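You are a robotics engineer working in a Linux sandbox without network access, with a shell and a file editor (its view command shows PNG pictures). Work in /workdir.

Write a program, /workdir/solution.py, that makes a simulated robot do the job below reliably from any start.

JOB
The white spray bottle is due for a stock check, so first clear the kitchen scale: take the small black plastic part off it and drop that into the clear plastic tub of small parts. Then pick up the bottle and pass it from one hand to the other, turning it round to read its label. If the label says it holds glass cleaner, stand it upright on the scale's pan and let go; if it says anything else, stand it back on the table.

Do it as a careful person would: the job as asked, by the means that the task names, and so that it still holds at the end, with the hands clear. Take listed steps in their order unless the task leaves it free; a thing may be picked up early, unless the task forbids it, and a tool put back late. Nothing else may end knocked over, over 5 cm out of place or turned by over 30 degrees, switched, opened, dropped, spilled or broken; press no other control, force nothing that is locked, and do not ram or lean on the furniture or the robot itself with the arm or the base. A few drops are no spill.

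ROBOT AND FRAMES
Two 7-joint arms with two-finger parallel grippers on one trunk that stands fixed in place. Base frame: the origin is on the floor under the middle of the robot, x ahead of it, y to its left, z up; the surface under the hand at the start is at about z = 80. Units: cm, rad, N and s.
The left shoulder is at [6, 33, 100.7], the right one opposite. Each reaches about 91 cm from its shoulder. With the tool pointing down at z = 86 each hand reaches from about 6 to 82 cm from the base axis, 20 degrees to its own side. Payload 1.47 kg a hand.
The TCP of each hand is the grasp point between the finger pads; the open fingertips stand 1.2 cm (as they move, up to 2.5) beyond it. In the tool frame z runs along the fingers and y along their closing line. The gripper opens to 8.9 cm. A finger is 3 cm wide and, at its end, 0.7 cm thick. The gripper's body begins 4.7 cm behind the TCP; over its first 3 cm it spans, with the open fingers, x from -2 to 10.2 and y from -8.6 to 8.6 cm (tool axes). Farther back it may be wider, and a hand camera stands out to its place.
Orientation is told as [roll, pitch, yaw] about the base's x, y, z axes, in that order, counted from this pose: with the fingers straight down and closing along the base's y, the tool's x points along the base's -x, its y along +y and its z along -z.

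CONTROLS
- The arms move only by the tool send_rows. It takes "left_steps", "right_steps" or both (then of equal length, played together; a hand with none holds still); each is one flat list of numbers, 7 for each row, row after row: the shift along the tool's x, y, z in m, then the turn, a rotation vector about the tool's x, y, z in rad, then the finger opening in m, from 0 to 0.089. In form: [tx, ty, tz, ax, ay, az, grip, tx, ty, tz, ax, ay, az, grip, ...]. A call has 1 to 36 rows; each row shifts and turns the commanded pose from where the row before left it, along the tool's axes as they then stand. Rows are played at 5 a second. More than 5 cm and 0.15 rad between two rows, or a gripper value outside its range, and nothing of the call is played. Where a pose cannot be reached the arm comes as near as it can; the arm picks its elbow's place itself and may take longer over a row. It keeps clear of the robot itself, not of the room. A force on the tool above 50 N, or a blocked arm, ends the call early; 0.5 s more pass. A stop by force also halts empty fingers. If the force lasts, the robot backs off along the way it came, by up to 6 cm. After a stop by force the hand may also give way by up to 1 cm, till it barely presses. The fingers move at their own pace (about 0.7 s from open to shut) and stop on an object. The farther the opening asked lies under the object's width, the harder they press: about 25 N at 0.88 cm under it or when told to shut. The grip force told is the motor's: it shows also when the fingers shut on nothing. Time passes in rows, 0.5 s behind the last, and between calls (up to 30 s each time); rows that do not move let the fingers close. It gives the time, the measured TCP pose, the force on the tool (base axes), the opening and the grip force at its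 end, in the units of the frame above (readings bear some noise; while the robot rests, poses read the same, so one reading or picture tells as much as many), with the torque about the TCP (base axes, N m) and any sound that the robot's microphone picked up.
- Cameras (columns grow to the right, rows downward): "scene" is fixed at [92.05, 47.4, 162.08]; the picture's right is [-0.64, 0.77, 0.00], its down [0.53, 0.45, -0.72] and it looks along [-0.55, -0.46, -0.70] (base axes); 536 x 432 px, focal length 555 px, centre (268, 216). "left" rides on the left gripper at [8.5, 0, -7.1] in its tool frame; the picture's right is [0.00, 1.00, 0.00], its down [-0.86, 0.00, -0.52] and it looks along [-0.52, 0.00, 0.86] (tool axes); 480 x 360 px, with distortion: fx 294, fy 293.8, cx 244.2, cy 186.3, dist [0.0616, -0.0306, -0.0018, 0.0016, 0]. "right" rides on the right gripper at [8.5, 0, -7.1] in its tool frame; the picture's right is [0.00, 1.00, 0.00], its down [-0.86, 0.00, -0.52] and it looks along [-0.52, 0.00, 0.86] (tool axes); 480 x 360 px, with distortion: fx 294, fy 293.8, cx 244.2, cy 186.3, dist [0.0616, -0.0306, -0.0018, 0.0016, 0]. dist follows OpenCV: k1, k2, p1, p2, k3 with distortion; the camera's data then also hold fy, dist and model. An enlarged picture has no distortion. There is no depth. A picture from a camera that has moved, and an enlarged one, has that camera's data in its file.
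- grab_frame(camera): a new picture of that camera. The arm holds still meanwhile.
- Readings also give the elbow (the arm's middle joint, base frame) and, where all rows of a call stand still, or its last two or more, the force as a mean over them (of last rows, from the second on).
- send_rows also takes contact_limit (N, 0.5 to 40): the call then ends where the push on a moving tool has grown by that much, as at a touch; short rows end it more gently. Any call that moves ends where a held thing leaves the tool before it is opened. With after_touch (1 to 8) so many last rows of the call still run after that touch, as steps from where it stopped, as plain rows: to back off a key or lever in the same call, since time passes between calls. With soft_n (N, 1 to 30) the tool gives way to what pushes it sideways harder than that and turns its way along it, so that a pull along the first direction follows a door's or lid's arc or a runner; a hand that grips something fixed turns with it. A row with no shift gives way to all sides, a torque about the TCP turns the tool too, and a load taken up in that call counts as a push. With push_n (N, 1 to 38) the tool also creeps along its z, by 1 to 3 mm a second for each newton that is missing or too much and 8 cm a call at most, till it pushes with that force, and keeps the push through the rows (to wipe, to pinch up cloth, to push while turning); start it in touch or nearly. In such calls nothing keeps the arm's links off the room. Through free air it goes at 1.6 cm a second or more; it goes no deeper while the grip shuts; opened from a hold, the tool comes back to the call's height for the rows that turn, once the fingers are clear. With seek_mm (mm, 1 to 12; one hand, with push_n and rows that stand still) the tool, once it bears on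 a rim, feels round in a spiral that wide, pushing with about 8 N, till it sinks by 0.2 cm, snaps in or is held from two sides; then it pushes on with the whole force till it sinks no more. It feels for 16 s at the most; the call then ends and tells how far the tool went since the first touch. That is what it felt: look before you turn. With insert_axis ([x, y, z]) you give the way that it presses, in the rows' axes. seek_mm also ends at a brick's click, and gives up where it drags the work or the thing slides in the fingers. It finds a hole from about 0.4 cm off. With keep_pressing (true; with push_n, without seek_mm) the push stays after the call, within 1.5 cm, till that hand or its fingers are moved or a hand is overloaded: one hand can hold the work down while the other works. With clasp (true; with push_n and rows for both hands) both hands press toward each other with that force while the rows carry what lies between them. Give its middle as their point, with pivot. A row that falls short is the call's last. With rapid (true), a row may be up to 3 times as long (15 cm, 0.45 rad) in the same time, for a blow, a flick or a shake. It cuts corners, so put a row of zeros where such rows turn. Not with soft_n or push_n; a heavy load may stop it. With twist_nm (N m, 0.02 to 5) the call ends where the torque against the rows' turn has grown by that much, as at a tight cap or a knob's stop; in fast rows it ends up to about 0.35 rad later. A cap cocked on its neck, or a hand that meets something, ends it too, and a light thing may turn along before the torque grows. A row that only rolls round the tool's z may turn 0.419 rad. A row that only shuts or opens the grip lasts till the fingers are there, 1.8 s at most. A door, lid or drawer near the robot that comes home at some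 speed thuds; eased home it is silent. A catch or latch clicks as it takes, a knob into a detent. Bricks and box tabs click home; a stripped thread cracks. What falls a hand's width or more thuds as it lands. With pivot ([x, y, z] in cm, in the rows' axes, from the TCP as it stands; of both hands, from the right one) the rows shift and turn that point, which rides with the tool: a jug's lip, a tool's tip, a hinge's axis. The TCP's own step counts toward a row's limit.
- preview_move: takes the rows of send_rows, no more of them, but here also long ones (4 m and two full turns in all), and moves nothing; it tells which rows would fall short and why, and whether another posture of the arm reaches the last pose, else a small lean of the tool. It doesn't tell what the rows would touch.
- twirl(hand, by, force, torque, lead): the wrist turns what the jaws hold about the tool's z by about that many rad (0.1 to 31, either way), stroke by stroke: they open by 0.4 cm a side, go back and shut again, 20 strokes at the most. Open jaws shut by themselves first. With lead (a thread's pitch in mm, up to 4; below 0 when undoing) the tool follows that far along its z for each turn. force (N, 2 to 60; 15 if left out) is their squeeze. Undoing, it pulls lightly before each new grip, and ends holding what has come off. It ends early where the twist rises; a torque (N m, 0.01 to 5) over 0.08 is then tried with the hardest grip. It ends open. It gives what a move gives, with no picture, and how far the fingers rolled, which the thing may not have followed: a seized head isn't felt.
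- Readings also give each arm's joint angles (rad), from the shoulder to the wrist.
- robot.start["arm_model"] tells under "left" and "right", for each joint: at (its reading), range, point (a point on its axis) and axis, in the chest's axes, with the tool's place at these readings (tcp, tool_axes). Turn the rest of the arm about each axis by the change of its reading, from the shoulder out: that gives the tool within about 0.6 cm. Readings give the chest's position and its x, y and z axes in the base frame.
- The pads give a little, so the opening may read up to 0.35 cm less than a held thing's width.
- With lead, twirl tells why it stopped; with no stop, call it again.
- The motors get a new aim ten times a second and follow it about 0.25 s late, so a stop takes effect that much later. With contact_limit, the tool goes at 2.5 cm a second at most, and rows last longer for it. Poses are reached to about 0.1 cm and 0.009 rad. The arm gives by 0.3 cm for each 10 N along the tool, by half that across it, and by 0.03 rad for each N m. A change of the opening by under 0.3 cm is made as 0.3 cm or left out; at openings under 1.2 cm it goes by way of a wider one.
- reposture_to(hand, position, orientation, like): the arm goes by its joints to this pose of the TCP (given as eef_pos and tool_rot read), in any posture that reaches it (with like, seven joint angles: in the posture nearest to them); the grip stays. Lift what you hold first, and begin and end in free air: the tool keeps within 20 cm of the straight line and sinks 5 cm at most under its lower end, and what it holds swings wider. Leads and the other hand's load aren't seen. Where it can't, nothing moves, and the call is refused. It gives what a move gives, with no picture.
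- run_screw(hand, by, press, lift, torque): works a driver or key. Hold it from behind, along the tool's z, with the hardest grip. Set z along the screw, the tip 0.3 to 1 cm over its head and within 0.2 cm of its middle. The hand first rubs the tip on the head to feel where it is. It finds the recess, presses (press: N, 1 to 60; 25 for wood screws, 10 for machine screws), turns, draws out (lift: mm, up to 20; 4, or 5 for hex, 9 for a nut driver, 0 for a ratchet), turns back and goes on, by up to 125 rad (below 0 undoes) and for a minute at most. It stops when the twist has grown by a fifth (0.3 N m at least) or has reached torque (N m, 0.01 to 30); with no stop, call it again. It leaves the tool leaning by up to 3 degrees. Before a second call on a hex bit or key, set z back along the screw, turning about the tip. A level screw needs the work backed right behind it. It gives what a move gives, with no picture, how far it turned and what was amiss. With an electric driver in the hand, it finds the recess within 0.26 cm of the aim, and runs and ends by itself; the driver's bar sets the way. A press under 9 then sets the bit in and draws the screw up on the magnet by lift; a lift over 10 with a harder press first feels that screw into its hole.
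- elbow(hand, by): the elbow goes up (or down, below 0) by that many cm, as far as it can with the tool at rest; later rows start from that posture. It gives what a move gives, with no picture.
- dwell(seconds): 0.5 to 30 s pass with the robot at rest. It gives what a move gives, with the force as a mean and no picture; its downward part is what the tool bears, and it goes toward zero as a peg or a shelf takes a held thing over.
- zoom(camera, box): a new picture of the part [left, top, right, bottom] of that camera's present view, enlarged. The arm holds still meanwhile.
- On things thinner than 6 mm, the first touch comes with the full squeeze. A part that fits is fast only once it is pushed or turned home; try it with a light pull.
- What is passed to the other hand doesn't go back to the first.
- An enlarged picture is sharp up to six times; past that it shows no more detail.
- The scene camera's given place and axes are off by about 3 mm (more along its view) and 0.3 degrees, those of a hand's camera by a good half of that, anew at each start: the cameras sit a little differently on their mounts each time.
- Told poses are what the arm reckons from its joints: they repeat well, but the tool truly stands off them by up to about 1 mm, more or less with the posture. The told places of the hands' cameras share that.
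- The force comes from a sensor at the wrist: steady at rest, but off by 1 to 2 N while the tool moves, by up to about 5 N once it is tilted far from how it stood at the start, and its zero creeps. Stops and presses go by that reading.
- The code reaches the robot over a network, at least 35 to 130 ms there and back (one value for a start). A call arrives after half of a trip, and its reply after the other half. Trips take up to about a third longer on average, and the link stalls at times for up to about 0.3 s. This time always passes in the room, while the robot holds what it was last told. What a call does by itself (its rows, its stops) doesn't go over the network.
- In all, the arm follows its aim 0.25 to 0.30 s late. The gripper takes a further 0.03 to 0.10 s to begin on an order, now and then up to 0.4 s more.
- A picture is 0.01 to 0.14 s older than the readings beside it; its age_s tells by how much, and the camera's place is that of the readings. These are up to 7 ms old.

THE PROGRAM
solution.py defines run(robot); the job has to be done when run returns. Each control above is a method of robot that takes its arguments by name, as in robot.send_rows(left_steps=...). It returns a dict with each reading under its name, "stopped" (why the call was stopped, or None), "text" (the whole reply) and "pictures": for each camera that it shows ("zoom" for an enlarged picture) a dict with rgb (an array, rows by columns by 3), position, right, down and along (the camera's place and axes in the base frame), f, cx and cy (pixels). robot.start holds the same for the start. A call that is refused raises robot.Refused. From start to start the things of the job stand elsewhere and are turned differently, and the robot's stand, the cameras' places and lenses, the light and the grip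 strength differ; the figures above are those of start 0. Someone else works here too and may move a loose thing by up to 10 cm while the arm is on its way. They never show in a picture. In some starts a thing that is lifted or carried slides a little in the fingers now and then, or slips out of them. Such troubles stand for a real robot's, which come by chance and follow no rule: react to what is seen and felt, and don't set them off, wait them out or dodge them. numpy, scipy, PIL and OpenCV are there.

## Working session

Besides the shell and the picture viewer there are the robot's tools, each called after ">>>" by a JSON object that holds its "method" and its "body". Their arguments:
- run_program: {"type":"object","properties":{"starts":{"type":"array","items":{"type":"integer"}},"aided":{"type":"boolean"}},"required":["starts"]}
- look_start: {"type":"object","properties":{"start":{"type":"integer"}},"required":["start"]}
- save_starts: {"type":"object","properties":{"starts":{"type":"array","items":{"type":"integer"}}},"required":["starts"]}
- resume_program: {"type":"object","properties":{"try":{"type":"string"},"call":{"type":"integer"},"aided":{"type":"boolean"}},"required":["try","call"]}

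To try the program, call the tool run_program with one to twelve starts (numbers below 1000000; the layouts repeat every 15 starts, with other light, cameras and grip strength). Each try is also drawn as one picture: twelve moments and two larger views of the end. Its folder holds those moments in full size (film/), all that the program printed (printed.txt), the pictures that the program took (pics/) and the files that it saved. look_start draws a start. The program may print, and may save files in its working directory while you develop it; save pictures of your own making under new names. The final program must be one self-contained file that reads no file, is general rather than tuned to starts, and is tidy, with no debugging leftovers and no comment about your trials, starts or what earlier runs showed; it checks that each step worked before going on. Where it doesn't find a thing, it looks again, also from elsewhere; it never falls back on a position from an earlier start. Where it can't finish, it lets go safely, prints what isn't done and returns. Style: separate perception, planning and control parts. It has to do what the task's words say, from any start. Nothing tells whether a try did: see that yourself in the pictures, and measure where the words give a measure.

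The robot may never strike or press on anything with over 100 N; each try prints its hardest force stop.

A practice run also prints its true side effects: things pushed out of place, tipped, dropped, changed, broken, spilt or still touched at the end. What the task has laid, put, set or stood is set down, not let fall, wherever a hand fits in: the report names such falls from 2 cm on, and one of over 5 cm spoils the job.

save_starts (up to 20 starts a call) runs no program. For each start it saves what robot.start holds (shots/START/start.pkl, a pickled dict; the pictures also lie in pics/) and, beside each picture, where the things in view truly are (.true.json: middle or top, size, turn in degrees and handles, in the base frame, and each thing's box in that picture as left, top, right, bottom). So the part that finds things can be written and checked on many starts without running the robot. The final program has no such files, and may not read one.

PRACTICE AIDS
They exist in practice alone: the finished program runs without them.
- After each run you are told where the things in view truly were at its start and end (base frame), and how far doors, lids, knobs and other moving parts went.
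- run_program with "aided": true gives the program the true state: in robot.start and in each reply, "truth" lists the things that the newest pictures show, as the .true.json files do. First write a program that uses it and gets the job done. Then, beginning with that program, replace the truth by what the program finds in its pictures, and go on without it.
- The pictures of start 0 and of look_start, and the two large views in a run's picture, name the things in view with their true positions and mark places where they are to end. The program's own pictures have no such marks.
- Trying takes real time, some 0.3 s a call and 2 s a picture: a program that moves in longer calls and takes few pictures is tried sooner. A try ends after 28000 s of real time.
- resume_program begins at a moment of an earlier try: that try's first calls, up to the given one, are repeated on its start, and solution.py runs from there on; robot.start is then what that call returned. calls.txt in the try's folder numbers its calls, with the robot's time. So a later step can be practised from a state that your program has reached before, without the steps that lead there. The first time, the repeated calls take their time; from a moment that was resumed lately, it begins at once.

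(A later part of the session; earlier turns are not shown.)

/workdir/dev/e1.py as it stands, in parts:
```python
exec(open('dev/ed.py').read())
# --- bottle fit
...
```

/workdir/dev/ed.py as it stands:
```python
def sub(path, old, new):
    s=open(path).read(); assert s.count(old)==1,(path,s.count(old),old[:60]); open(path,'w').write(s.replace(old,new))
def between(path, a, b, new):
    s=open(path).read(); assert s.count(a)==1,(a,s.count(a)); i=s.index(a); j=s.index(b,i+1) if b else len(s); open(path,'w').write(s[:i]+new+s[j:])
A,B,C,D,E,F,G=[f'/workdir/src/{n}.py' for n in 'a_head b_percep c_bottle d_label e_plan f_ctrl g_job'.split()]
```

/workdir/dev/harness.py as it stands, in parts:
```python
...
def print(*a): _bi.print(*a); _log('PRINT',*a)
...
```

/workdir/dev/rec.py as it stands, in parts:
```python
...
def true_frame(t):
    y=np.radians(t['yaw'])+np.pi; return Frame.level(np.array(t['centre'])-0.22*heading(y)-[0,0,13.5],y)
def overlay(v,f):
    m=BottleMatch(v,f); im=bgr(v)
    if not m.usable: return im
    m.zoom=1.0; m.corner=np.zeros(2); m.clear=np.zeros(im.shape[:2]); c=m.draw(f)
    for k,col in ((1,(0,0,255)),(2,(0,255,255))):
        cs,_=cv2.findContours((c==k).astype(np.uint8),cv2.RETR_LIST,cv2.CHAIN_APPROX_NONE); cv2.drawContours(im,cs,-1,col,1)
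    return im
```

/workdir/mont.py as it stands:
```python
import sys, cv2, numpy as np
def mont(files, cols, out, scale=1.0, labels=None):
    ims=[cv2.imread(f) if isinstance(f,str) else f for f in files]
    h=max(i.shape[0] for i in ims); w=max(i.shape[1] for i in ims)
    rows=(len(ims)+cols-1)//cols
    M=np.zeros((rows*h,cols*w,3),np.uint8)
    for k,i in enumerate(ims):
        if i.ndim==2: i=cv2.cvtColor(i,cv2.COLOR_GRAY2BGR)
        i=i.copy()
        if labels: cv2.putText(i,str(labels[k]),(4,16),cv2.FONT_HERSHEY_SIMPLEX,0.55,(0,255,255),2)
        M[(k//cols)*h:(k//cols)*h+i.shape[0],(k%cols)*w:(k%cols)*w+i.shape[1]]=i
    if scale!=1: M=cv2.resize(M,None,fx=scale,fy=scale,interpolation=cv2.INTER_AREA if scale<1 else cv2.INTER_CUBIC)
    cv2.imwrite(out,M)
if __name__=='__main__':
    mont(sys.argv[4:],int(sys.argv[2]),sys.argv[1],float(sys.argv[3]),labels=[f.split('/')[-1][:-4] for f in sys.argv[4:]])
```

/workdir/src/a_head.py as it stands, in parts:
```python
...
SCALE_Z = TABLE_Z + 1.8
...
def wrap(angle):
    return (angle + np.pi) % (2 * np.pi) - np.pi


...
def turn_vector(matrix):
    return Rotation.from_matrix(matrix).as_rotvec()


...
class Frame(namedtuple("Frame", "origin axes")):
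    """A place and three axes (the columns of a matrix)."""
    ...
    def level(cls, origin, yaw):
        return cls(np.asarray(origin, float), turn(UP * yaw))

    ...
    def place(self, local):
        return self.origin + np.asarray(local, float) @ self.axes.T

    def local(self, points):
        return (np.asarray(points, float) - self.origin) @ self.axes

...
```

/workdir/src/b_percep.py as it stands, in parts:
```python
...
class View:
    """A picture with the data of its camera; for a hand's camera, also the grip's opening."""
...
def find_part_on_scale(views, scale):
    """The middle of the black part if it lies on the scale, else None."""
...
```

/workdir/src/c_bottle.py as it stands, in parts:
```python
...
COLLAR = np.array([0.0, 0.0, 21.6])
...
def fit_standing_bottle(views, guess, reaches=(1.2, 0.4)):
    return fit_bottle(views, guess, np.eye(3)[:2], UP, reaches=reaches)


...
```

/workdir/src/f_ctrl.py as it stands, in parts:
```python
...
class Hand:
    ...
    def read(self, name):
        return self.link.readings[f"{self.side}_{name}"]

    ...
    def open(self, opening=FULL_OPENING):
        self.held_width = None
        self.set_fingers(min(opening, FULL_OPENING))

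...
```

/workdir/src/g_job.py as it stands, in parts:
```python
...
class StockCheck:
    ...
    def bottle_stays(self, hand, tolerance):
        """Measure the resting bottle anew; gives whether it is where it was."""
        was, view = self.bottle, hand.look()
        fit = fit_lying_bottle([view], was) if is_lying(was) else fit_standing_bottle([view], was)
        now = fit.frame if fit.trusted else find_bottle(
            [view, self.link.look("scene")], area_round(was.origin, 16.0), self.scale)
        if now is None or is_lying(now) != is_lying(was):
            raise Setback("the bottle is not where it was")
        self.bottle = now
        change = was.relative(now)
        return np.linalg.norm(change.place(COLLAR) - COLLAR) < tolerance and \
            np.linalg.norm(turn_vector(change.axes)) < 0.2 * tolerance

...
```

View /workdir/runs/030_start1009/film.png

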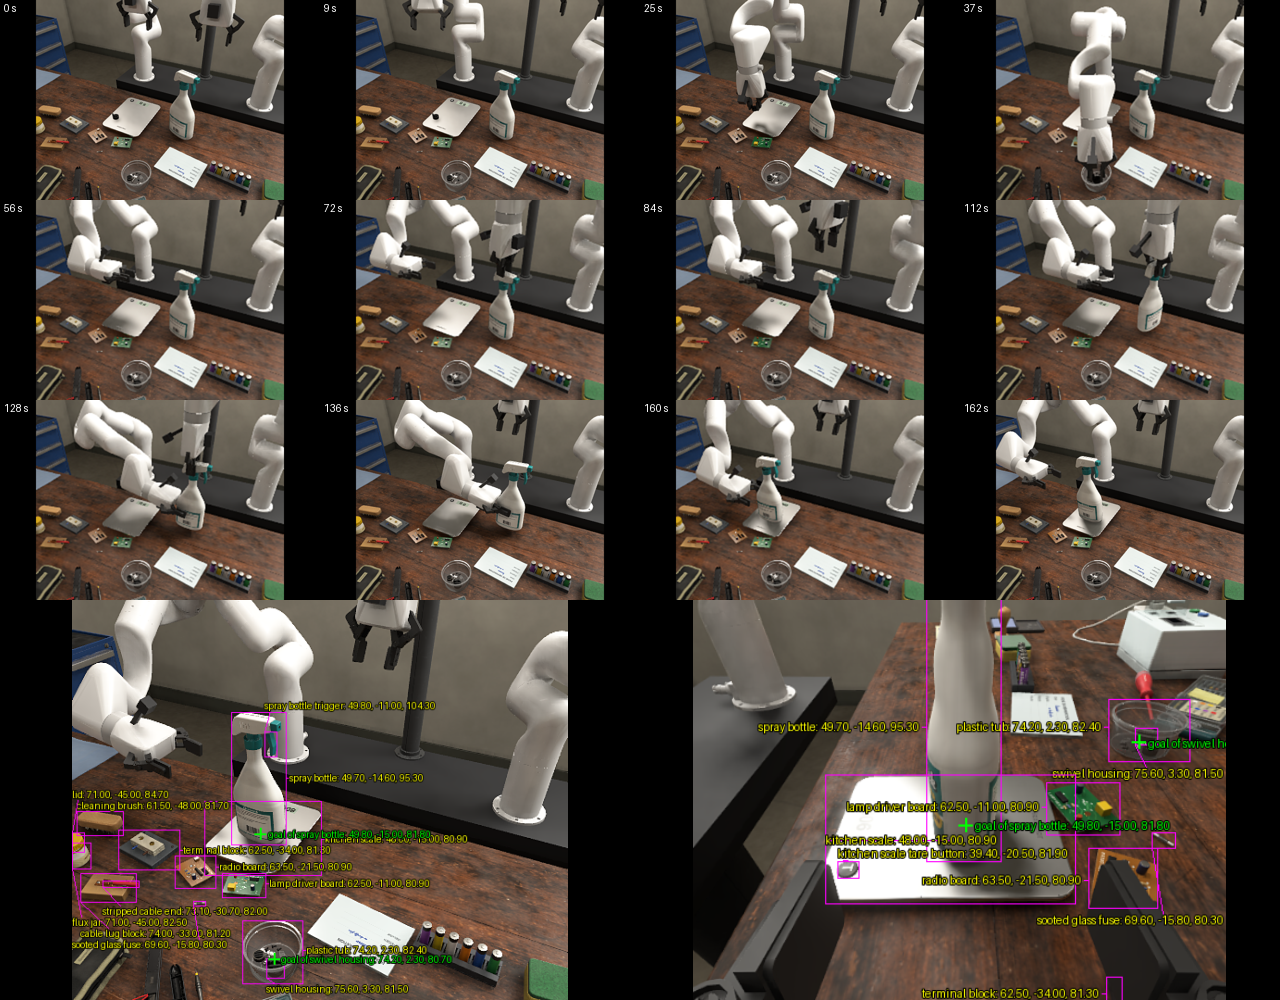

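>>> {"method": "run_program", "body": {"starts": [1010,1011,1012,1013,1014,1025,1026,1027,1028,1029]}}

```text
start 1010: the program ran to its end; ended at 179 s after 101 calls; force stops 0; side effects: none; picture: runs/031_start1010/film.png
truly, at the start (base frame, cm): swivel housing middle [52.4, -14.2, 82.9], turned -62.0 degrees; plastic tub middle [79.2, 2.3, 82.4], turned -137.0 degrees; spray bottle middle [45.8, 19.4, 93.5], turned -91.0 degrees; kitchen scale pan top [54.8, -15.0, 81.8], turned -90.0 degrees; spray bottle trigger middle [45.9, 23.1, 102.5], turned to -0.0 degrees (shut 0.0, open 20.0); kitchen scale tare button middle [44.4, -20.5, 81.9], slid to -0.0 (shut 0.0, open 0.2); kitchen scale middle [53.0, -15.0, 80.9], turned -90.0 degrees
truly, at the end (base frame, cm): swivel housing middle [81.1, 3.6, 81.5], turned -64.0 degrees; plastic tub middle [79.2, 2.3, 82.4], turned -137.0 degrees; spray bottle middle [54.4, -14.9, 95.3], turned -87.0 degrees; terminal block middle [67.5, -34.0, 81.3], turned -97.0 degrees; kitchen scale tare button middle [44.4, -20.5, 81.9], slid to -0.0 (shut 0.0, open 0.2); kitchen scale middle [53.0, -15.0, 80.9], turned -90.0 degrees; cleaning brush middle [66.5, -48.0, 81.7], turned -78.0 degrees; radio board middle [68.5, -21.5, 80.9], turned -114.0 degrees; spray bottle trigger middle [54.2, -11.2, 104.3], turned to -0.0 degrees (shut 0.0, open 20.0); lid middle [76.0, -45.0, 84.7], turned -120.0 degrees; flux jar middle [76.0, -45.0, 82.5], turned -120.0 degrees; cable lug block middle [79.0, -33.0, 81.2], turned -70.0 degrees; lamp driver board middle [67.5, -11.0, 80.9], turned -71.0 degrees; sooted glass fuse middle [74.6, -15.8, 80.3], turned -55.0 degrees; test lead middle [86.3, -51.5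, 80.5]; test lead middle [87.7, -52.3, 80.5]
truly, parts that move: spray bottle trigger turns from 0 (shut) to 20 (open) degrees: -0 at the start, -0 to -0 on the way, -0 at the end; kitchen scale tare button slides from 0 (shut) to 2 (open) mm: -0 at the start, -0 to -0 on the way, -0 at the end; slotted terminal screw turns from 0 (shut) to 340 (open) degrees: 0 at the start, 0 to 0 on the way, 0 at the end; cross-head terminal screw turns from 0 (shut) to 340 (open) degrees: 0 at the start, 0 to 0 on the way, 0 at the end; bit case lid turns from 0 (shut) to 150 (open) degrees: -0 at the start, -0 to -0 on the way, -0 at the end; bit case latch turns from 0 (shut) to 75 (open) degrees: 0 at the start, 0 to 0 on the way, 0 at the end; tool pouch lid turns from 0 (shut) to 160 (open) degrees: -0 at the start, -0 to -0 on the way, -0 at the end
The black part is in the tub.
The bottle's head is not between the fingers; looking again.
Setback: the bottle slid too far in the fingers.
The bottle is passed over. Its label says GLASS CLEANER.
The bottle stands on the scale.

start 1011: the program ran to its end; ended at 147 s after 73 calls; force stops 0; side effects: none; picture: runs/031_start1011/film.png
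truly, at the start (base frame, cm): swivel housing middle [43.5, -22.0, 82.9], turned -80.0 degrees; plastic tub middle [74.2, 2.3, 82.4], turned -137.0 degrees; spray bottle middle [42.7, 32.8, 93.5], turned 83.0 degrees; kitchen scale pan top [49.8, -15.0, 81.8], turned -90.0 degrees; spray bottle trigger middle [42.3, 29.2, 102.5], turned to -0.0 degrees (shut 0.0, open 20.0); kitchen scale tare button middle [39.4, -20.5, 81.9], slid to -0.0 (shut 0.0, open 0.2); cross-head terminal screw middle [62.3, -35.6, 82.8], turned to 0.0 degrees (shut 0.0, open 340.0); slotted terminal screw middle [62.7, -32.4, 82.8], turned to 0.0 degrees (shut 0.0, open 340.0); kitchen scale middle [48.0, -15.0, 80.9], turned -90.0 degrees; terminal block middle [62.5, -34.0, 81.3], turned -97.0 degrees; cleaning brush middle [61.5, -48.0, 81.7], turned -78.0 degrees; radio board middle [63.5, -21.5, 80.9], turned -114.0 degrees; rechargeable battery middle [60.8, 22.6, 82.8], turned -15.0 degrees; rechargeable battery middle [61.0, 24.8, 82.8], turned -38.0 degrees; rechargeable battery middle [61.1, 26.9, 82.8], turned -61.0 degrees; lid middle [71.0, -45.0, 84.7], turned -120.0 degrees
truly, at the end (base frame, cm): swivel housing middle [75.8, 3.9, 81.5], turned -62.0 degrees; plastic tub middle [74.2, 2.4, 82.4], turned -137.0 degrees; spray bottle middle [49.6, -14.9, 95.3], turned -90.0 degrees; kitchen scale pan top [49.8, -15.0, 81.8], turned -90.0 degrees; terminal block middle [62.5, -34.0, 81.3], turned -97.0 degrees; kitchen scale tare button middle [39.4, -20.5, 81.9], slid to -0.0 (shut 0.0, open 0.2); spray bottle trigger middle [49.5, -11.3, 104.3], turned to -0.0 degrees (shut 0.0, open 20.0); cleaning brush middle [61.5, -48.0, 81.7], turned -78.0 degrees; kitchen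 scale middle [48.0, -15.0, 80.9], turned -90.0 degrees; radio board middle [63.5, -21.5, 80.9], turned -114.0 degrees; lid middle [71.0, -45.0, 84.7], turned -120.0 degrees; stripped cable end middle [73.1, -30.7, 82.0], turned -70.0 degrees; flux jar middle [71.0, -45.0, 82.5], turned -120.0 degrees; cable lug block middle [74.0, -33.0, 81.2], turned -70.0 degrees; lamp driver board middle [62.5, -11.0, 80.9], turned -71.0 degrees; sooted glass fuse middle [69.6, -15.8, 80.3], turned -55.0 degrees
truly, parts that move: spray bottle trigger turns from 0 (shut) to 20 (open) degrees: -0 at the start, -0 to -0 on the way, -0 at the end; kitchen scale tare button slides from 0 (shut) to 2 (open) mm: -0 at the start, -0 to -0 on the way, -0 at the end; cross-head terminal screw turns from 0 (shut) to 340 (open) degrees: 0 at the start, 0 to 0 on the way, 0 at the end; slotted terminal screw turns from 0 (shut) to 340 (open) degrees: 0 at the start, 0 to 0 on the way, 0 at the end; bit case lid turns from 0 (shut) to 150 (open) degrees: -0 at the start, -0 to -0 on the way, -0 at the end; bit case latch turns from 0 (shut) to 75 (open) degrees: 0 at the start, 0 to 0 on the way, 0 at the end
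The black part is in the tub.
The bottle is passed over. Its label says GLASS CLEANER.
The bottle stands on the scale.

start 1012: the program ran to its end; ended at 133 s after 70 calls; force stops 0; side effects: none; picture: runs/031_start1012/film.png
truly, at the start (base frame, cm): swivel housing middle [40.0, -14.1, 82.9], turned 13.0 degrees; plastic tub middle [69.2, 2.3, 82.4], turned -137.0 degrees; spray bottle middle [34.9, 11.8, 93.5], turned -84.0 degrees; kitchen scale pan top [44.8, -15.0, 81.8], turned -90.0 degrees; spray bottle trigger middle [34.5, 15.5, 102.5], turned to -0.0 degrees (shut 0.0, open 20.0); kitchen scale tare button middle [34.4, -20.5, 81.9], slid to -0.0 (shut 0.0, open 0.2); kitchen scale middle [43.0, -15.0, 80.9], turned -90.0 degrees; slotted terminal screw middle [57.7, -32.4, 82.8], turned to 0.0 degrees (shut 0.0, open 340.0); cross-head terminal screw middle [57.3, -35.6, 82.8], turned to 0.0 degrees (shut 0.0, open 340.0); radio board middle [58.5, -21.5, 80.9], turned -114.0 degrees; terminal block middle [57.5, -34.0, 81.3], turned -97.0 degrees; lamp driver board middle [57.5, -11.0, 80.9], turned -71.0 degrees; sooted glass fuse middle [64.6, -15.8, 80.3], turned -55.0 degrees; stripped cable end middle [68.1, -30.7, 82.0], turned -70.0 degrees; rechargeable battery middle [55.8, 22.6, 82.8], turned -15.0 degrees; cleaning brush middle [56.5, -48.0, 81.7], turned -78.0 degrees
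truly, at the end (base frame, cm): swivel housing middle [71.4, 3.1, 81.5], turned 21.0 degrees; plastic tub middle [69.2, 2.3, 82.4], turned -137.0 degrees; spray bottle middle [44.1, -14.8, 95.3], turned -90.0 degrees; kitchen scale pan top [44.8, -15.0, 81.8], turned -90.0 degrees; terminal block middle [57.5, -34.0, 81.3], turned -97.0 degrees; kitchen scale tare button middle [34.4, -20.5, 81.9], slid to -0.0 (shut 0.0, open 0.2); cleaning brush middle [56.5, -48.0, 81.7], turned -78.0 degrees; kitchen scale middle [43.0, -15.0, 80.9], turned -90.0 degrees; radio board middle [58.5, -21.5, 80.9], turned -114.0 degrees; spray bottle trigger middle [44.1, -11.2, 104.3], turned to -0.0 degrees (shut 0.0, open 20.0); lid middle [66.0, -45.0, 84.7], turned -120.0 degrees; stripped cable end middle [68.1, -30.7, 82.0], turned -70.0 degrees; flux jar middle [66.0, -45.0, 82.5], turned -120.0 degrees; cable lug block middle [69.0, -33.0, 81.2], turned -70.0 degrees; lamp driver board middle [57.5, -11.0, 80.9], turned -71.0 degrees; sooted glass fuse middle [64.6, -15.8, 80.3], turned -55.0 degrees
truly, parts that move: spray bottle trigger turns from 0 (shut) to 20 (open) degrees: -0 at the start, -0 to -0 on the way, -0 at the end; kitchen scale tare button slides from 0 (shut) to 2 (open) mm: -0 at the start, -0 to -0 on the way, -0 at the end; slotted terminal screw turns from 0 (shut) to 340 (open) degrees: 0 at the start, 0 to 0 on the way, 0 at the end; cross-head terminal screw turns from 0 (shut) to 340 (open) degrees: 0 at the start, 0 to 0 on the way, 0 at the end; pouch zip slides from 0 (shut) to 110 (open) mm: 0 at the start, 0 to 0 on the way, 0 at the end; bit case lid turns from 0 (shut) to 150 (open) degrees: -0 at the start, -0 to -0 on the way, -0 at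 the end
The black part is in the tub.
The bottle is passed over. Its label says GLASS CLEANER.
The bottle stands on the scale.

start 1013: the program ran to its end; ended at 151 s after 79 calls; force stops 0; side effects: none; picture: runs/031_start1013/film.png
truly, at the start (base frame, cm): swivel housing middle [52.5, -16.0, 82.9], turned -179.0 degrees; plastic tub middle [79.2, 2.3, 82.4], turned -137.0 degrees; spray bottle middle [51.0, 29.2, 93.5], turned -128.0 degrees; kitchen scale pan top [54.8, -15.0, 81.8], turned -90.0 degrees; spray bottle trigger middle [53.2, 32.1, 102.5], turned to -0.0 degrees (shut 0.0, open 20.0); kitchen scale tare button middle [44.4, -20.5, 81.9], slid to -0.0 (shut 0.0, open 0.2); kitchen scale middle [53.0, -15.0, 80.9], turned -90.0 degrees
truly, at the end (base frame, cm): swivel housing middle [80.7, 3.4, 81.5], turned -162.0 degrees; plastic tub middle [79.2, 2.3, 82.4], turned -137.0 degrees; spray bottle middle [55.1, -14.9, 95.3], turned -91.0 degrees; kitchen scale pan top [54.8, -15.0, 81.8], turned -90.0 degrees; terminal block middle [67.5, -34.0, 81.3], turned -97.0 degrees; kitchen scale tare button middle [44.4, -20.5, 81.9], slid to -0.0 (shut 0.0, open 0.2); cleaning brush middle [66.5, -48.0, 81.7], turned -78.0 degrees; radio board middle [68.5, -21.5, 80.9], turned -114.0 degrees; kitchen scale middle [53.0, -15.0, 80.9], turned -90.0 degrees; spray bottle trigger middle [55.2, -11.2, 104.3], turned to -0.0 degrees (shut 0.0, open 20.0); lid middle [76.0, -45.0, 84.7], turned -120.0 degrees; flux jar middle [76.0, -45.0, 82.5], turned -120.0 degrees; cable lug block middle [79.0, -33.0, 81.2], turned -70.0 degrees; lamp driver board middle [67.5, -11.0, 80.9], turned -71.0 degrees; sooted glass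 fuse middle [74.6, -15.8, 80.3], turned -55.0 degrees; test lead middle [86.3, -51.5, 80.5]
truly, parts that move: spray bottle trigger turns from 0 (shut) to 20 (open) degrees: -0 at the start, -0 to -0 on the way, -0 at the end; kitchen scale tare button slides from 0 (shut) to 2 (open) mm: -0 at the start, -0 to -0 on the way, -0 at the end; slotted terminal screw turns from 0 (shut) to 340 (open) degrees: 0 at the start, 0 to 0 on the way, 0 at the end; cross-head terminal screw turns from 0 (shut) to 340 (open) degrees: 0 at the start, 0 to 0 on the way, 0 at the end; bit case lid turns from 0 (shut) to 150 (open) degrees: -0 at the start, -0 to -0 on the way, -0 at the end; bit case latch turns from 0 (shut) to 75 (open) degrees: 0 at the start, 0 to 0 on the way, 0 at the end
The black part is in the tub.
The bottle is passed over. Its label says GLASS CLEANER.
The bottle stands on the scale.

start 1014: the program ran to its end; ended at 131 s after 69 calls; force stops 0; side effects: none; picture: runs/031_start1014/film.png
truly, at the start (base frame, cm): swivel housing middle [54.7, -24.4, 82.9], turned -87.0 degrees; plastic tub middle [74.2, -2.7, 82.4], turned -137.0 degrees; spray bottle middle [37.0, 12.1, 93.5], turned -48.0 degrees; kitchen scale pan top [49.8, -20.0, 81.8], turned -90.0 degrees; spray bottle trigger middle [34.6, 14.8, 102.5], turned to -0.0 degrees (shut 0.0, open 20.0); kitchen scale tare button middle [39.4, -25.5, 81.9], slid to -0.0 (shut 0.0, open 0.2); rechargeable battery middle [60.8, 17.6, 82.8], turned -15.0 degrees; rechargeable battery middle [61.0, 19.8, 82.8], turned -38.0 degrees; rechargeable battery middle [61.1, 21.9, 82.8], turned -61.0 degrees; repair form pad middle [62.9, 7.6, 80.3], turned -97.0 degrees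; kitchen scale middle [48.0, -20.0, 80.9], turned -90.0 degrees; rechargeable battery middle [61.3, 24.1, 82.8], turned -84.0 degrees; battery rack middle [61.2, 23.0, 80.8], turned -94.0 degrees; rechargeable battery middle [61.4, 26.2, 82.8], turned -107.0 degrees; rechargeable battery middle [61.6, 28.3, 82.8], turned -130.0 degrees
truly, at the end (base frame, cm): swivel housing middle [75.9, -1.7, 81.5], turned -71.0 degrees; plastic tub middle [74.2, -2.7, 82.4], turned -137.0 degrees; spray bottle middle [49.6, -20.1, 95.3], turned -90.0 degrees; kitchen scale pan top [49.8, -20.0, 81.8], turned -90.0 degrees; terminal block middle [62.5, -39.0, 81.3], turned -97.0 degrees; kitchen scale tare button middle [39.4, -25.5, 81.9], slid to -0.0 (shut 0.0, open 0.2); cleaning brush middle [61.5, -53.0, 81.7], turned -78.0 degrees; kitchen scale middle [48.0, -20.0, 80.9], turned -90.0 degrees; radio board middle [63.5, -26.5, 80.9], turned -114.0 degrees; spray bottle trigger middle [49.7, -16.5, 104.3], turned to -0.0 degrees (shut 0.0, open 20.0); lid middle [71.0, -50.0, 84.7], turned -120.0 degrees; stripped cable end middle [73.1, -35.7, 82.0], turned -70.0 degrees; flux jar middle [71.0, -50.0, 82.5], turned -120.0 degrees; cable lug block middle [74.0, -38.0, 81.2], turned -70.0 degrees; lamp driver board middle [62.5, -16.0, 80.9], turned -71.0 degrees; sooted glass fuse middle [69.6, -20.8, 80.3], turned -55.0 degrees
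truly, parts that move: spray bottle trigger turns from 0 (shut) to 20 (open) degrees: -0 at the start, -0 to -0 on the way, -0 at the end; kitchen scale tare button slides from 0 (shut) to 2 (open) mm: -0 at the start, -0 to -0 on the way, -0 at the end; cross-head terminal screw turns from 0 (shut) to 340 (open) degrees: 0 at the start, 0 to 0 on the way, 0 at the end; slotted terminal screw turns from 0 (shut) to 340 (open) degrees: 0 at the start, 0 to 0 on the way, 0 at the end; bit case lid turns from 0 (shut) to 150 (open) degrees: -0 at the start, -0 to -0 on the way, -0 at the end
The black part is in the tub.
The bottle is passed over. Its label says GLASS CLEANER.
The bottle stands on the scale.

start 1025: the program ran to its end; ended at 191 s after 115 calls; force stops 0; side effects: none; picture: runs/031_start1025/film.png
truly, at the start (base frame, cm): swivel housing middle [52.4, -14.2, 82.9], turned -62.0 degrees; plastic tub middle [79.2, 2.3, 82.4], turned -137.0 degrees; spray bottle middle [45.8, 19.4, 93.5], turned -91.0 degrees; kitchen scale pan top [54.8, -15.0, 81.8], turned -90.0 degrees; kitchen scale tare button middle [44.4, -20.5, 81.9], slid to -0.0 (shut 0.0, open 0.2); kitchen scale middle [53.0, -15.0, 80.9], turned -90.0 degrees; rechargeable battery middle [65.8, 22.6, 82.8], turned -15.0 degrees; rechargeable battery middle [66.0, 24.8, 82.8], turned -38.0 degrees; lamp driver board middle [67.5, -11.0, 80.9], turned -71.0 degrees; rechargeable battery middle [66.1, 26.9, 82.8], turned -61.0 degrees; repair form pad middle [67.9, 12.6, 80.3], turned -97.0 degrees; rechargeable battery middle [66.3, 29.1, 82.8], turned -84.0 degrees; radio board middle [68.5, -21.5, 80.9], turned -114.0 degrees; battery rack middle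 [66.2, 28.0, 80.8], turned -94.0 degrees; rechargeable battery middle [66.4, 31.2, 82.8], turned -107.0 degrees; rechargeable battery middle [66.6, 33.4, 82.8], turned -130.0 degrees
truly, at the end (base frame, cm): swivel housing middle [81.0, 3.3, 81.5], turned -65.0 degrees; plastic tub middle [79.2, 2.3, 82.4], turned -137.0 degrees; spray bottle middle [54.8, -13.7, 95.3], turned -88.0 degrees; kitchen scale pan top [54.8, -15.0, 81.8], turned -90.0 degrees; terminal block middle [67.5, -34.0, 81.3], turned -97.0 degrees; kitchen scale tare button middle [44.4, -20.5, 81.9], slid to -0.0 (shut 0.0, open 0.2); kitchen scale middle [53.0, -15.0, 80.9], turned -90.0 degrees; radio board middle [68.5, -21.5, 80.9], turned -114.0 degrees; spray bottle trigger middle [54.7, -10.0, 104.3], turned to -0.0 degrees (shut 0.0, open 20.0); cleaning brush middle [66.5, -48.0, 81.7], turned -78.0 degrees; stripped cable end middle [78.1, -30.7, 82.0], turned -70.0 degrees; lid middle [76.0, -45.0, 84.7], turned -120.0 degrees; flux jar middle [76.0, -45.0, 82.5], turned -120.0 degrees; cable lug block middle [79.0, -33.0, 81.2], turned -70.0 degrees; lamp driver board middle [67.5, -11.0, 80.9], turned -71.0 degrees; sooted glass fuse middle [74.6, -15.8, 80.3], turned -55.0 degrees
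truly, parts that move: kitchen scale tare button slides from 0 (shut) to 2 (open) mm: -0 at the start, -0 to -0 on the way, -0 at the end; spray bottle trigger turns from 0 (shut) to 20 (open) degrees: -0 at the start, -0 to -0 on the way, -0 at the end; slotted terminal screw turns from 0 (shut) to 340 (open) degrees: 0 at the start, 0 to 0 on the way, 0 at the end; cross-head terminal screw turns from 0 (shut) to 340 (open) degrees: 0 at the start, 0 to 0 on the way, 0 at the end; bit case lid turns from 0 (shut) to 150 (open) degrees: -0 at the start, -0 to -0 on the way, -0 at the end; bit case latch turns from 0 (shut) to 75 (open) degrees: 0 at the start, 0 to 0 on the way, 0 at the end
The black part is in the tub.
The bottle's head is not between the fingers; looking again.
The bottle's head is not between the fingers; looking again.
The bottle's head is not between the fingers; looking again.
The bottle's head is not between the fingers; looking again.
The bottle's head is not between the fingers; looking again.
Setback: the bottle keeps moving.
The bottle is passed over. Its label says GLASS CLEANER.
The bottle stands on the scale.

start 1026: the program ran to its end; ended at 147 s after 73 calls; force stops 0; side effects: none; picture: runs/031_start1026/film.png
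truly, at the start (base frame, cm): swivel housing middle [43.5, -22.0, 82.9], turned -80.0 degrees; plastic tub middle [74.2, 2.3, 82.4], turned -137.0 degrees; spray bottle middle [42.7, 32.6, 93.5], turned 87.0 degrees; kitchen scale pan top [49.8, -15.0, 81.8], turned -90.0 degrees; spray bottle trigger middle [42.6, 28.9, 102.5], turned to -0.0 degrees (shut 0.0, open 20.0); kitchen scale tare button middle [39.4, -20.5, 81.9], slid to -0.0 (shut 0.0, open 0.2); cross-head terminal screw middle [62.3, -35.6, 82.8], turned to 0.0 degrees (shut 0.0, open 340.0); slotted terminal screw middle [62.7, -32.4, 82.8], turned to 0.0 degrees (shut 0.0, open 340.0); kitchen scale middle [48.0, -15.0, 80.9], turned -90.0 degrees; terminal block middle [62.5, -34.0, 81.3], turned -97.0 degrees; cleaning brush middle [61.5, -48.0, 81.7], turned -78.0 degrees; radio board middle [63.5, -21.5, 80.9], turned -114.0 degrees; lid middle [71.0, -45.0, 84.7], turned -120.0 degrees; stripped cable end middle [73.1, -30.7, 82.0], turned -70.0 degrees; flux jar middle [71.0, -45.0, 82.5], turned -120.0 degrees; lamp driver board middle [62.5, -11.0, 80.9], turned -71.0 degrees
truly, at the end (base frame, cm): swivel housing middle [75.8, 3.5, 81.5], turned -70.0 degrees; plastic tub middle [74.2, 2.4, 82.4], turned -137.0 degrees; spray bottle middle [49.7, -14.6, 95.3], turned -90.0 degrees; kitchen scale pan top [49.8, -15.0, 81.8], turned -90.0 degrees; terminal block middle [62.5, -34.0, 81.3], turned -97.0 degrees; kitchen scale tare button middle [39.4, -20.5, 81.9], slid to -0.0 (shut 0.0, open 0.2); cleaning brush middle [61.5, -48.0, 81.7], turned -78.0 degrees; kitchen scale middle [48.0, -15.0, 80.9], turned -90.0 degrees; radio board middle [63.5, -21.5, 80.9], turned -114.0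 degrees; spray bottle trigger middle [49.7, -11.0, 104.3], turned to -0.0 degrees (shut 0.0, open 20.0); lid middle [71.0, -45.0, 84.7], turned -120.0 degrees; stripped cable end middle [73.1, -30.7, 82.0], turned -70.0 degrees; flux jar middle [71.0, -45.0, 82.5], turned -120.0 degrees; cable lug block middle [74.0, -33.0, 81.2], turned -70.0 degrees; lamp driver board middle [62.5, -11.0, 80.9], turned -71.0 degrees; sooted glass fuse middle [69.6, -15.8, 80.3], turned -55.0 degrees
truly, parts that move: spray bottle trigger turns from 0 (shut) to 20 (open) degrees: -0 at the start, -0 to -0 on the way, -0 at the end; kitchen scale tare button slides from 0 (shut) to 2 (open) mm: -0 at the start, -0 to -0 on the way, -0 at the end; cross-head terminal screw turns from 0 (shut) to 340 (open) degrees: 0 at the start, 0 to 0 on the way, 0 at the end; slotted terminal screw turns from 0 (shut) to 340 (open) degrees: 0 at the start, 0 to 0 on the way, 0 at the end; bit case lid turns from 0 (shut) to 150 (open) degrees: -0 at the start, -0 to -0 on the way, -0 at the end; pouch zip slides from 0 (shut) to 110 (open) mm: 0 at the start, 0 to 0 on the way, 0 at the end
The black part is in the tub.
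The bottle is passed over. Its label says GLASS CLEANER.
The bottle stands on the scale.

start 1027: the program ran to its end; ended at 130 s after 70 calls; force stops 0; side effects: none; picture: runs/031_start1027/film.png
truly, at the start (base frame, cm): swivel housing middle [40.0, -14.1, 82.9], turned 13.0 degrees; plastic tub middle [69.2, 2.3, 82.4], turned -137.0 degrees; spray bottle middle [34.9, 11.8, 93.5], turned -84.0 degrees; kitchen scale pan top [44.8, -15.0, 81.8], turned -90.0 degrees; spray bottle trigger middle [34.5, 15.5, 102.5], turned to -0.0 degrees (shut 0.0, open 20.0); rechargeable battery middle [55.8, 22.6, 82.8], turned -15.0 degrees; rechargeable battery middle [56.0, 24.8, 82.8], turned -38.0 degrees; rechargeable battery middle [56.1, 26.9, 82.8], turned -61.0 degrees; repair form pad middle [57.9, 12.6, 80.3], turned -97.0 degrees; kitchen scale tare button middle [34.4, -20.5, 81.9], slid to -0.0 (shut 0.0, open 0.2); rechargeable battery middle [56.3, 29.1, 82.8], turned -84.0 degrees; rechargeable battery middle [56.4, 31.2, 82.8], turned -107.0 degrees; battery rack middle [56.2, 28.0, 80.8], turned -94.0 degrees; rechargeable battery middle [56.6, 33.4, 82.8], turned -130.0 degrees; kitchen scale middle [43.0, -15.0, 80.9], turned -90.0 degrees; lamp driver board middle [57.5, -11.0, 80.9], turned -71.0 degrees
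truly, at the end (base frame, cm): swivel housing middle [71.1, 3.5, 81.5], turned 25.0 degrees; plastic tub middle [69.2, 2.4, 82.4], turned -137.0 degrees; spray bottle middle [44.8, -15.8, 95.3], turned -89.0 degrees; kitchen scale pan top [44.8, -15.0, 81.8], turned -90.0 degrees; terminal block middle [57.5, -34.0, 81.3], turned -97.0 degrees; kitchen scale tare button middle [34.4, -20.5, 81.9], slid to -0.0 (shut 0.0, open 0.2); cleaning brush middle [56.5, -48.0, 81.7], turned -78.0 degrees; spray bottle trigger middle [44.7, -12.2, 104.3], turned to -0.0 degrees (shut 0.0, open 20.0); radio board middle [58.5, -21.5, 80.9], turned -114.0 degrees; kitchen scale middle [43.0, -15.0, 80.9], turned -90.0 degrees; lid middle [66.0, -45.0, 84.7], turned -120.0 degrees; stripped cable end middle [68.1, -30.7, 82.0], turned -70.0 degrees; flux jar middle [66.0, -45.0, 82.5], turned -120.0 degrees; cable lug block middle [69.0, -33.0, 81.2], turned -70.0 degrees; lamp driver board middle [57.5, -11.0, 80.9], turned -71.0 degrees; sooted glass fuse middle [64.6, -15.8, 80.3], turned -55.0 degrees
truly, parts that move: spray bottle trigger turns from 0 (shut) to 20 (open) degrees: -0 at the start, -0 to -0 on the way, -0 at the end; kitchen scale tare button slides from 0 (shut) to 2 (open) mm: -0 at the start, -0 to -0 on the way, -0 at the end; slotted terminal screw turns from 0 (shut) to 340 (open) degrees: 0 at the start, 0 to 0 on the way, 0 at the end; cross-head terminal screw turns from 0 (shut) to 340 (open) degrees: 0 at the start, 0 to 0 on the way, 0 at the end; pouch zip slides from 0 (shut) to 110 (open) mm: 0 at the start, 0 to 0 on the way, 0 at the end; bit case lid turns from 0 (shut) to 150 (open) degrees: -0 at the start, -0 to -0 on the way, -0 at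 the end
The black part is in the tub.
The bottle is passed over. Its label says GLASS CLEANER.
The bottle stands on the scale.

start 1028: the program ran to its end; ended at 154 s after 74 calls; force stops 0; side effects: none; picture: runs/031_start1028/film.png
truly, at the start (base frame, cm): swivel housing middle [52.5, -16.0, 82.9], turned -179.0 degrees; plastic tub middle [79.2, 2.3, 82.4], turned -137.0 degrees; spray bottle middle [51.0, 29.2, 93.5], turned -128.0 degrees; kitchen scale pan top [54.8, -15.0, 81.8], turned -90.0 degrees; spray bottle trigger middle [53.2, 32.1, 102.5], turned to -0.0 degrees (shut 0.0, open 20.0); kitchen scale tare button middle [44.4, -20.5, 81.9], slid to -0.0 (shut 0.0, open 0.2); kitchen scale middle [53.0, -15.0, 80.9], turned -90.0 degrees
truly, at the end (base frame, cm): swivel housing middle [80.7, 3.2, 81.5], turned -162.0 degrees; plastic tub middle [79.2, 2.3, 82.4], turned -137.0 degrees; spray bottle middle [55.3, -14.7, 95.3], turned -91.0 degrees; kitchen scale pan top [54.8, -15.0, 81.8], turned -90.0 degrees; terminal block middle [67.5, -34.0, 81.3], turned -97.0 degrees; kitchen scale tare button middle [44.4, -20.5, 81.9], slid to -0.0 (shut 0.0, open 0.2); radio board middle [68.5, -21.5, 80.9], turned -114.0 degrees; kitchen scale middle [53.0, -15.0, 80.9], turned -90.0 degrees; cleaning brush middle [66.5, -48.0, 81.7], turned -78.0 degrees; spray bottle trigger middle [55.4, -11.0, 104.3], turned to -0.0 degrees (shut 0.0, open 20.0); lid middle [76.0, -45.0, 84.7], turned -120.0 degrees; stripped cable end middle [78.1, -30.7, 82.0], turned -70.0 degrees; flux jar middle [76.0, -45.0, 82.5], turned -120.0 degrees; cable lug block middle [79.0, -33.0, 81.2], turned -70.0 degrees; lamp driver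 board middle [67.5, -11.0, 80.9], turned -71.0 degrees; sooted glass fuse middle [74.6, -15.8, 80.3], turned -55.0 degrees
truly, parts that move: spray bottle trigger turns from 0 (shut) to 20 (open) degrees: -0 at the start, -0 to -0 on the way, -0 at the end; kitchen scale tare button slides from 0 (shut) to 2 (open) mm: -0 at the start, -0 to -0 on the way, -0 at the end; slotted terminal screw turns from 0 (shut) to 340 (open) degrees: 0 at the start, 0 to 0 on the way, 0 at the end; cross-head terminal screw turns from 0 (shut) to 340 (open) degrees: 0 at the start, 0 to 0 on the way, 0 at the end; bit case lid turns from 0 (shut) to 150 (open) degrees: -0 at the start, -0 to -0 on the way, -0 at the end; bit case latch turns from 0 (shut) to 75 (open) degrees: 0 at the start, 0 to 0 on the way, 0 at the end; pouch zip slides from 0 (shut) to 110 (open) mm: 0 at the start, 0 to 0 on the way, 0 at the end
The black part is in the tub.
The bottle is passed over. Its label says GLASS CLEANER.
The bottle stands on the scale.

start 1029: the program ran to its end; ended at 137 s after 70 calls; force stops 0; side effects: none; picture: runs/031_start1029/film.png
truly, at the start (base frame, cm): swivel housing middle [54.7, -24.4, 82.9], turned -87.0 degrees; plastic tub middle [74.2, -2.7, 82.4], turned -137.0 degrees; spray bottle middle [37.0, 12.1, 93.5], turned -48.0 degrees; kitchen scale pan top [49.8, -20.0, 81.8], turned -90.0 degrees; spray bottle trigger middle [34.6, 14.8, 102.5], turned to -0.0 degrees (shut 0.0, open 20.0); kitchen scale tare button middle [39.4, -25.5, 81.9], slid to -0.0 (shut 0.0, open 0.2); kitchen scale middle [48.0, -20.0, 80.9], turned -90.0 degrees; rechargeable battery middle [60.8, 17.6, 82.8], turned -15.0 degrees; rechargeable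 battery middle [61.0, 19.8, 82.8], turned -38.0 degrees; rechargeable battery middle [61.1, 21.9, 82.8], turned -61.0 degrees; rechargeable battery middle [61.3, 24.1, 82.8], turned -84.0 degrees; slotted terminal screw middle [62.7, -37.4, 82.8], turned to 0.0 degrees (shut 0.0, open 340.0); repair form pad middle [62.9, 7.6, 80.3], turned -97.0 degrees; radio board middle [63.5, -26.5, 80.9], turned -114.0 degrees; cross-head terminal screw middle [62.3, -40.6, 82.8], turned to 0.0 degrees (shut 0.0, open 340.0); rechargeable battery middle [61.4, 26.2, 82.8], turned -107.0 degrees
truly, at the end (base frame, cm): swivel housing middle [75.9, -1.9, 81.5], turned -75.0 degrees; plastic tub middle [74.2, -2.7, 82.4], turned -137.0 degrees; spray bottle middle [49.9, -20.2, 95.3], turned -93.0 degrees; kitchen scale pan top [49.8, -20.0, 81.8], turned -90.0 degrees; terminal block middle [62.5, -39.0, 81.3], turned -97.0 degrees; kitchen scale tare button middle [39.4, -25.5, 81.9], slid to -0.0 (shut 0.0, open 0.2); cleaning brush middle [61.5, -53.0, 81.7], turned -78.0 degrees; kitchen scale middle [48.0, -20.0, 80.9], turned -90.0 degrees; radio board middle [63.5, -26.5, 80.9], turned -114.0 degrees; spray bottle trigger middle [50.0, -16.5, 104.3], turned to -0.0 degrees (shut 0.0, open 20.0); lid middle [71.0, -50.0, 84.7], turned -120.0 degrees; stripped cable end middle [73.1, -35.7, 82.0], turned -70.0 degrees; flux jar middle [71.0, -50.0, 82.5], turned -120.0 degrees; cable lug block middle [74.0, -38.0, 81.2], turned -70.0 degrees; lamp driver board middle [62.5, -16.0, 80.9], turned -71.0 degrees; sooted glass fuse middle [69.6, -20.8, 80.3], turned -55.0 degrees
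truly, parts that move: spray bottle trigger turns from 0 (shut) to 20 (open) degrees: -0 at the start, -0 to -0 on the way, -0 at the end; kitchen scale tare button slides from 0 (shut) to 2 (open) mm: -0 at the start, -0 to -0 on the way, -0 at the end; slotted terminal screw turns from 0 (shut) to 340 (open) degrees: 0 at the start, 0 to 0 on the way, 0 at the end; cross-head terminal screw turns from 0 (shut) to 340 (open) degrees: 0 at the start, 0 to 0 on the way, 0 at the end; pouch zip slides from 0 (shut) to 110 (open) mm: 0 at the start, 0 to 0 on the way, 0 at the end; bit case lid turns from 0 (shut) to 150 (open) degrees: -0 at the start, -0 to -0 on the way, -0 at the end
The black part is in the tub.
The bottle is passed over. Its label says GLASS CLEANER.
The bottle stands on the scale.
```

```bash
cd /workdir && ls runs/031_start1025/pics | tr '\n' ' '; echo; sed -n 24,62p runs/031_start1025/calls.txt | cut -c1-150; cat runs/031_start1025/pics/$(ls runs/031_start1025/pics | grep left.json | tail -1)
```

```text
000_left.json 000_left.png 000_right.json 000_right.png 000_scene.json 000_scene.png 006_scene.json 006_scene.png 007_left.json 007_left.png 008_right.json 008_right.png 012_right.json 012_right.png 016_right.json 016_right.png 020_scene.json 020_scene.png 021_left.json 021_left.png 024_right.json 024_right.png 028_right.json 028_right.png 031_right.json 031_right.png 032_scene.json 032_scene.png 033_left.json 033_left.png 040_left.json 040_left.png 043_left.json 043_left.png 047_left.json 047_left.png 051_left.json 051_left.png 054_left.json 054_left.png 058_left.json 058_left.png 061_left.json 061_left.png 065_left.json 065_left.png 068_left.json 068_left.png 072_left.json 072_left.png 078_scene.json 078_scene.png 079_left.json 079_left.png 086_left.json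 086_left.png 087_scene.json 087_scene.png 091_left.json 091_left.png 095_left.json 095_left.png 102_right.json 102_right.png 103_zoom.json 103_zoom.png 107_right.json 107_right.png 108_zoom.json 108_zoom.png 111_right.json 111_right.png 112_left.json 112_left.png 113_zoom.json 113_zoom.png 121_left.json 121_left.png 122_right.json 122_right.png 123_scene.json 123_scene.png 127_left.json 127_left.png 128_right.json 128_right.png 129_scene.json 129_scene.png 135_left.json 135_left.png 136_right.json 136_right.png 137_scene.json 137_scene.png 
24 37.7 s send_rows
25 39.8 s send_rows
26 39.8 s grab_frame
27 40.0 s grab_frame
28 40.1 s grab_frame
29 50.8 s send_rows
30 52.3 s send_rows
31 53.3 s send_rows
32 56.8 s send_rows
33 56.8 s grab_frame
34 58.3 s send_rows
35 61.0 s send_rows
36 61.1 s grab_frame
37 62.6 s send_rows
38 63.6 s send_rows
39 63.7 s grab_frame
40 65.2 s send_rows
41 67.8 s send_rows
42 67.9 s grab_frame
43 69.4 s send_rows
44 70.4 s send_rows
45 70.5 s grab_frame
46 72.0 s send_rows
47 74.7 s send_rows
48 74.8 s grab_frame
49 76.3 s send_rows
50 77.3 s send_rows
51 77.5 s grab_frame
52 79.1 s send_rows
53 81.8 s send_rows
54 81.8 s grab_frame
55 83.3 s send_rows
56 84.4 s send_rows
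57 84.4 s grab_frame
58 86.0 s send_rows
59 88.7 s send_rows
60 88.8 s grab_frame
61 89.8 s send_rows
62 91.7 s send_rows
{"position": [24.82, 3.09, 119.94], "right": [0.1993, 0.9799, -0.0019], "down": [0.6481, -0.1304, 0.7503], "along": [0.735, -0.1508, -0.6611], "f": 294.0, "cx": 244.2, "cy": 186.3, "fy": 293.8, "dist": [0.0616, -0.0306, -0.0018, 0.0016, 0], "model": "radial", "age_s": 0.104}
```

```bash
cd /workdir && cat > dev/t17.py <<'EOF'
exec(open('dev/rec.py').read())
import json
from PIL import Image
def load(run,name,opening=8.88):
    p=json.load(open(f'runs/{run}/pics/{name}.json')); p['rgb']=np.array(Image.open(f'runs/{run}/pics/{name}.png').convert('RGB')); return View(p,opening)
tf=true_frame(dict(centre=[45.8,19.4,93.5],yaw=-91.0)); print('true',tf.origin,np.degrees(tf.yaw))
ims=[]; f=tf
for n in ['040','043','047','051','054','058','086','091','095']:
    v=load('031_start1025',n+'_left'); fit=fit_standing_bottle([v],f); f=fit.frame
    print(n,v.camera.origin,tf.local(f.origin),round(np.degrees(wrap(f.yaw-tf.yaw)),1),round(fit.score,1),fit.trusted)
    if n in('040','043'): ims+= [np.vstack([overlay(v,tf),overlay(v,f)])]
cv2.imwrite('view/a.png',np.hstack(ims))
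EOF
python dev/t17.py
```

```text
true [45.8  19.18 80.  ] 89.0
040 [ 45.93  10.37 121.8 ] [-0.42 -0.07  0.  ] 0.5 12.2 True
043 [ 45.67  10.05 111.94] [ 0.54 -0.11  0.  ] -1.4 8.4 True
047 [ 45.6   11.05 121.94] [-0.36  0.05  0.  ] -2.3 12.2 True
051 [ 45.55  10.14 111.97] [0.36 0.07 0.  ] 1.8 8.0 True
054 [ 45.72  11.12 121.94] [-0.36 -0.07  0.  ] -0.9 12.6 True
058 [ 45.61  10.21 111.92] [ 0.6  -0.17  0.  ] -2.3 8.6 True
086 [ 46.47  27.67 114.4 ] [ 0.6  -0.17  0.  ] -2.3 0.0 False
091 [ 45.32  11.05 121.98] [-0.36 -0.01  0.  ] -0.9 12.8 True
095 [ 45.68  10.29 111.95] [ 0.48 -0.11  0.  ] -1.4 8.3 True
```

View /workdir/view/a.png

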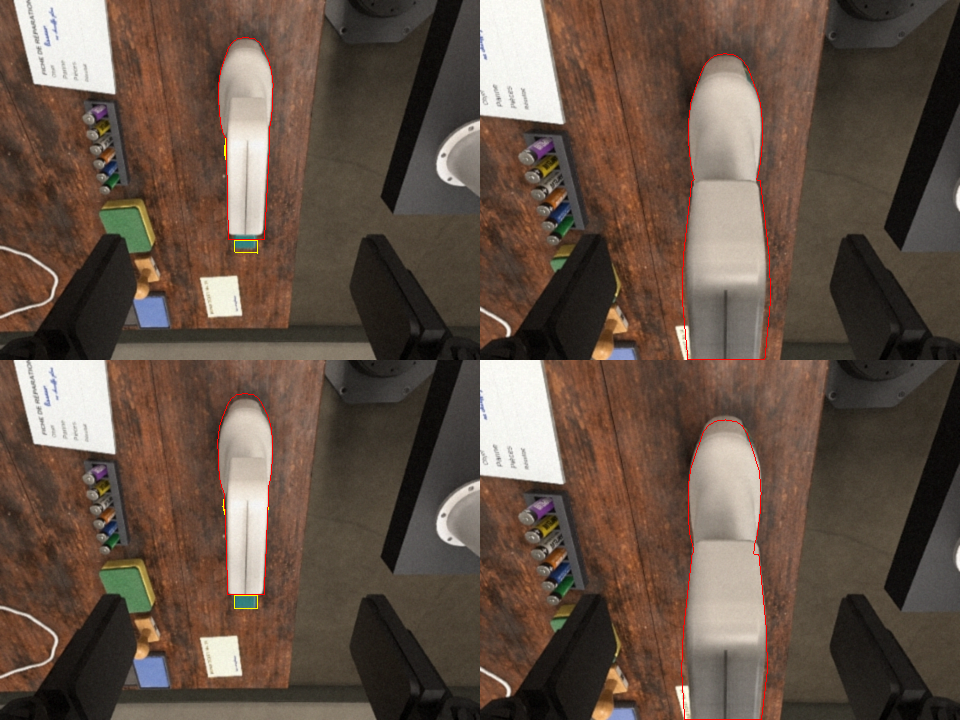

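```bash
cd /workdir && python - <<'EOF'
exec(open('dev/ed.py').read())
sub(G,'''        """Measure the resting bottle anew; gives whether it is where it was."""''','''        """Measure the resting bottle anew; gives whether it is where it was. A shift along
        the nozzle counts for less: it is seen less sharply, and the grips are less upset by it."""''')
sub(G,'''        return np.linalg.norm(change.place(COLLAR) - COLLAR) < tolerance and \\
            np.linalg.norm(turn_vector(change.axes)) < 0.2 * tolerance
''','''        shift = np.linalg.norm((change.place(COLLAR) - COLLAR) * (0.55, 1.0, 1.0))
        return shift < tolerance and np.linalg.norm(turn_vector(change.axes)) < 0.2 * tolerance
''')
EOF
cat > dev/t18.py <<'EOF'
exec(open('dev/t17.py').read().split('tf=')[0])
import os
for run,sc in (('030_start1002',(48,-20)),('030_start1008',(43,-10))):
    scale=Frame.level((*sc,SCALE_Z),0.0); print(run)
    for n in sorted(f[:-4] for f in os.listdir(f'runs/{run}/pics') if f.endswith('right.png'))[1:7]:
        v=load(run,n,4.6); print('  ',n,v.camera.origin,find_part_on_scale([v],scale))
EOF
python dev/t18.py
```

```text
030_start1002
   007_right [ 51.73 -20.4  128.31] [ 54.35 -19.45  82.45]
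   011_right [ 61.54 -17.51  99.57] [ 54.4  -19.55  82.45]
   015_right [ 61.99 -17.5   91.68] None
   018_right [ 60.97 -15.13  99.61] [ 46.7  -14.25  82.45]
   021_right [ 52.51 -10.91  99.64] [ 46.65 -14.2   82.45]
   024_right [ 53.78 -10.76  91.59] [ 46.75 -14.15  82.45]
030_start1008
   008_right [ 51.66 -20.55 128.26] None
   012_right [ 46.53 -10.61  99.66] [ 39.55 -13.4   82.45]
   016_right [46.56 -9.61 91.6 ] None
   019_right [44.7  -7.37 99.58] [ 47.   -10.85  82.45]
   022_right [53.95 -7.18 99.66] [ 47.15 -10.7   82.45]
   025_right [54.07 -6.93 91.63] [ 47.05 -10.7   82.45]
```

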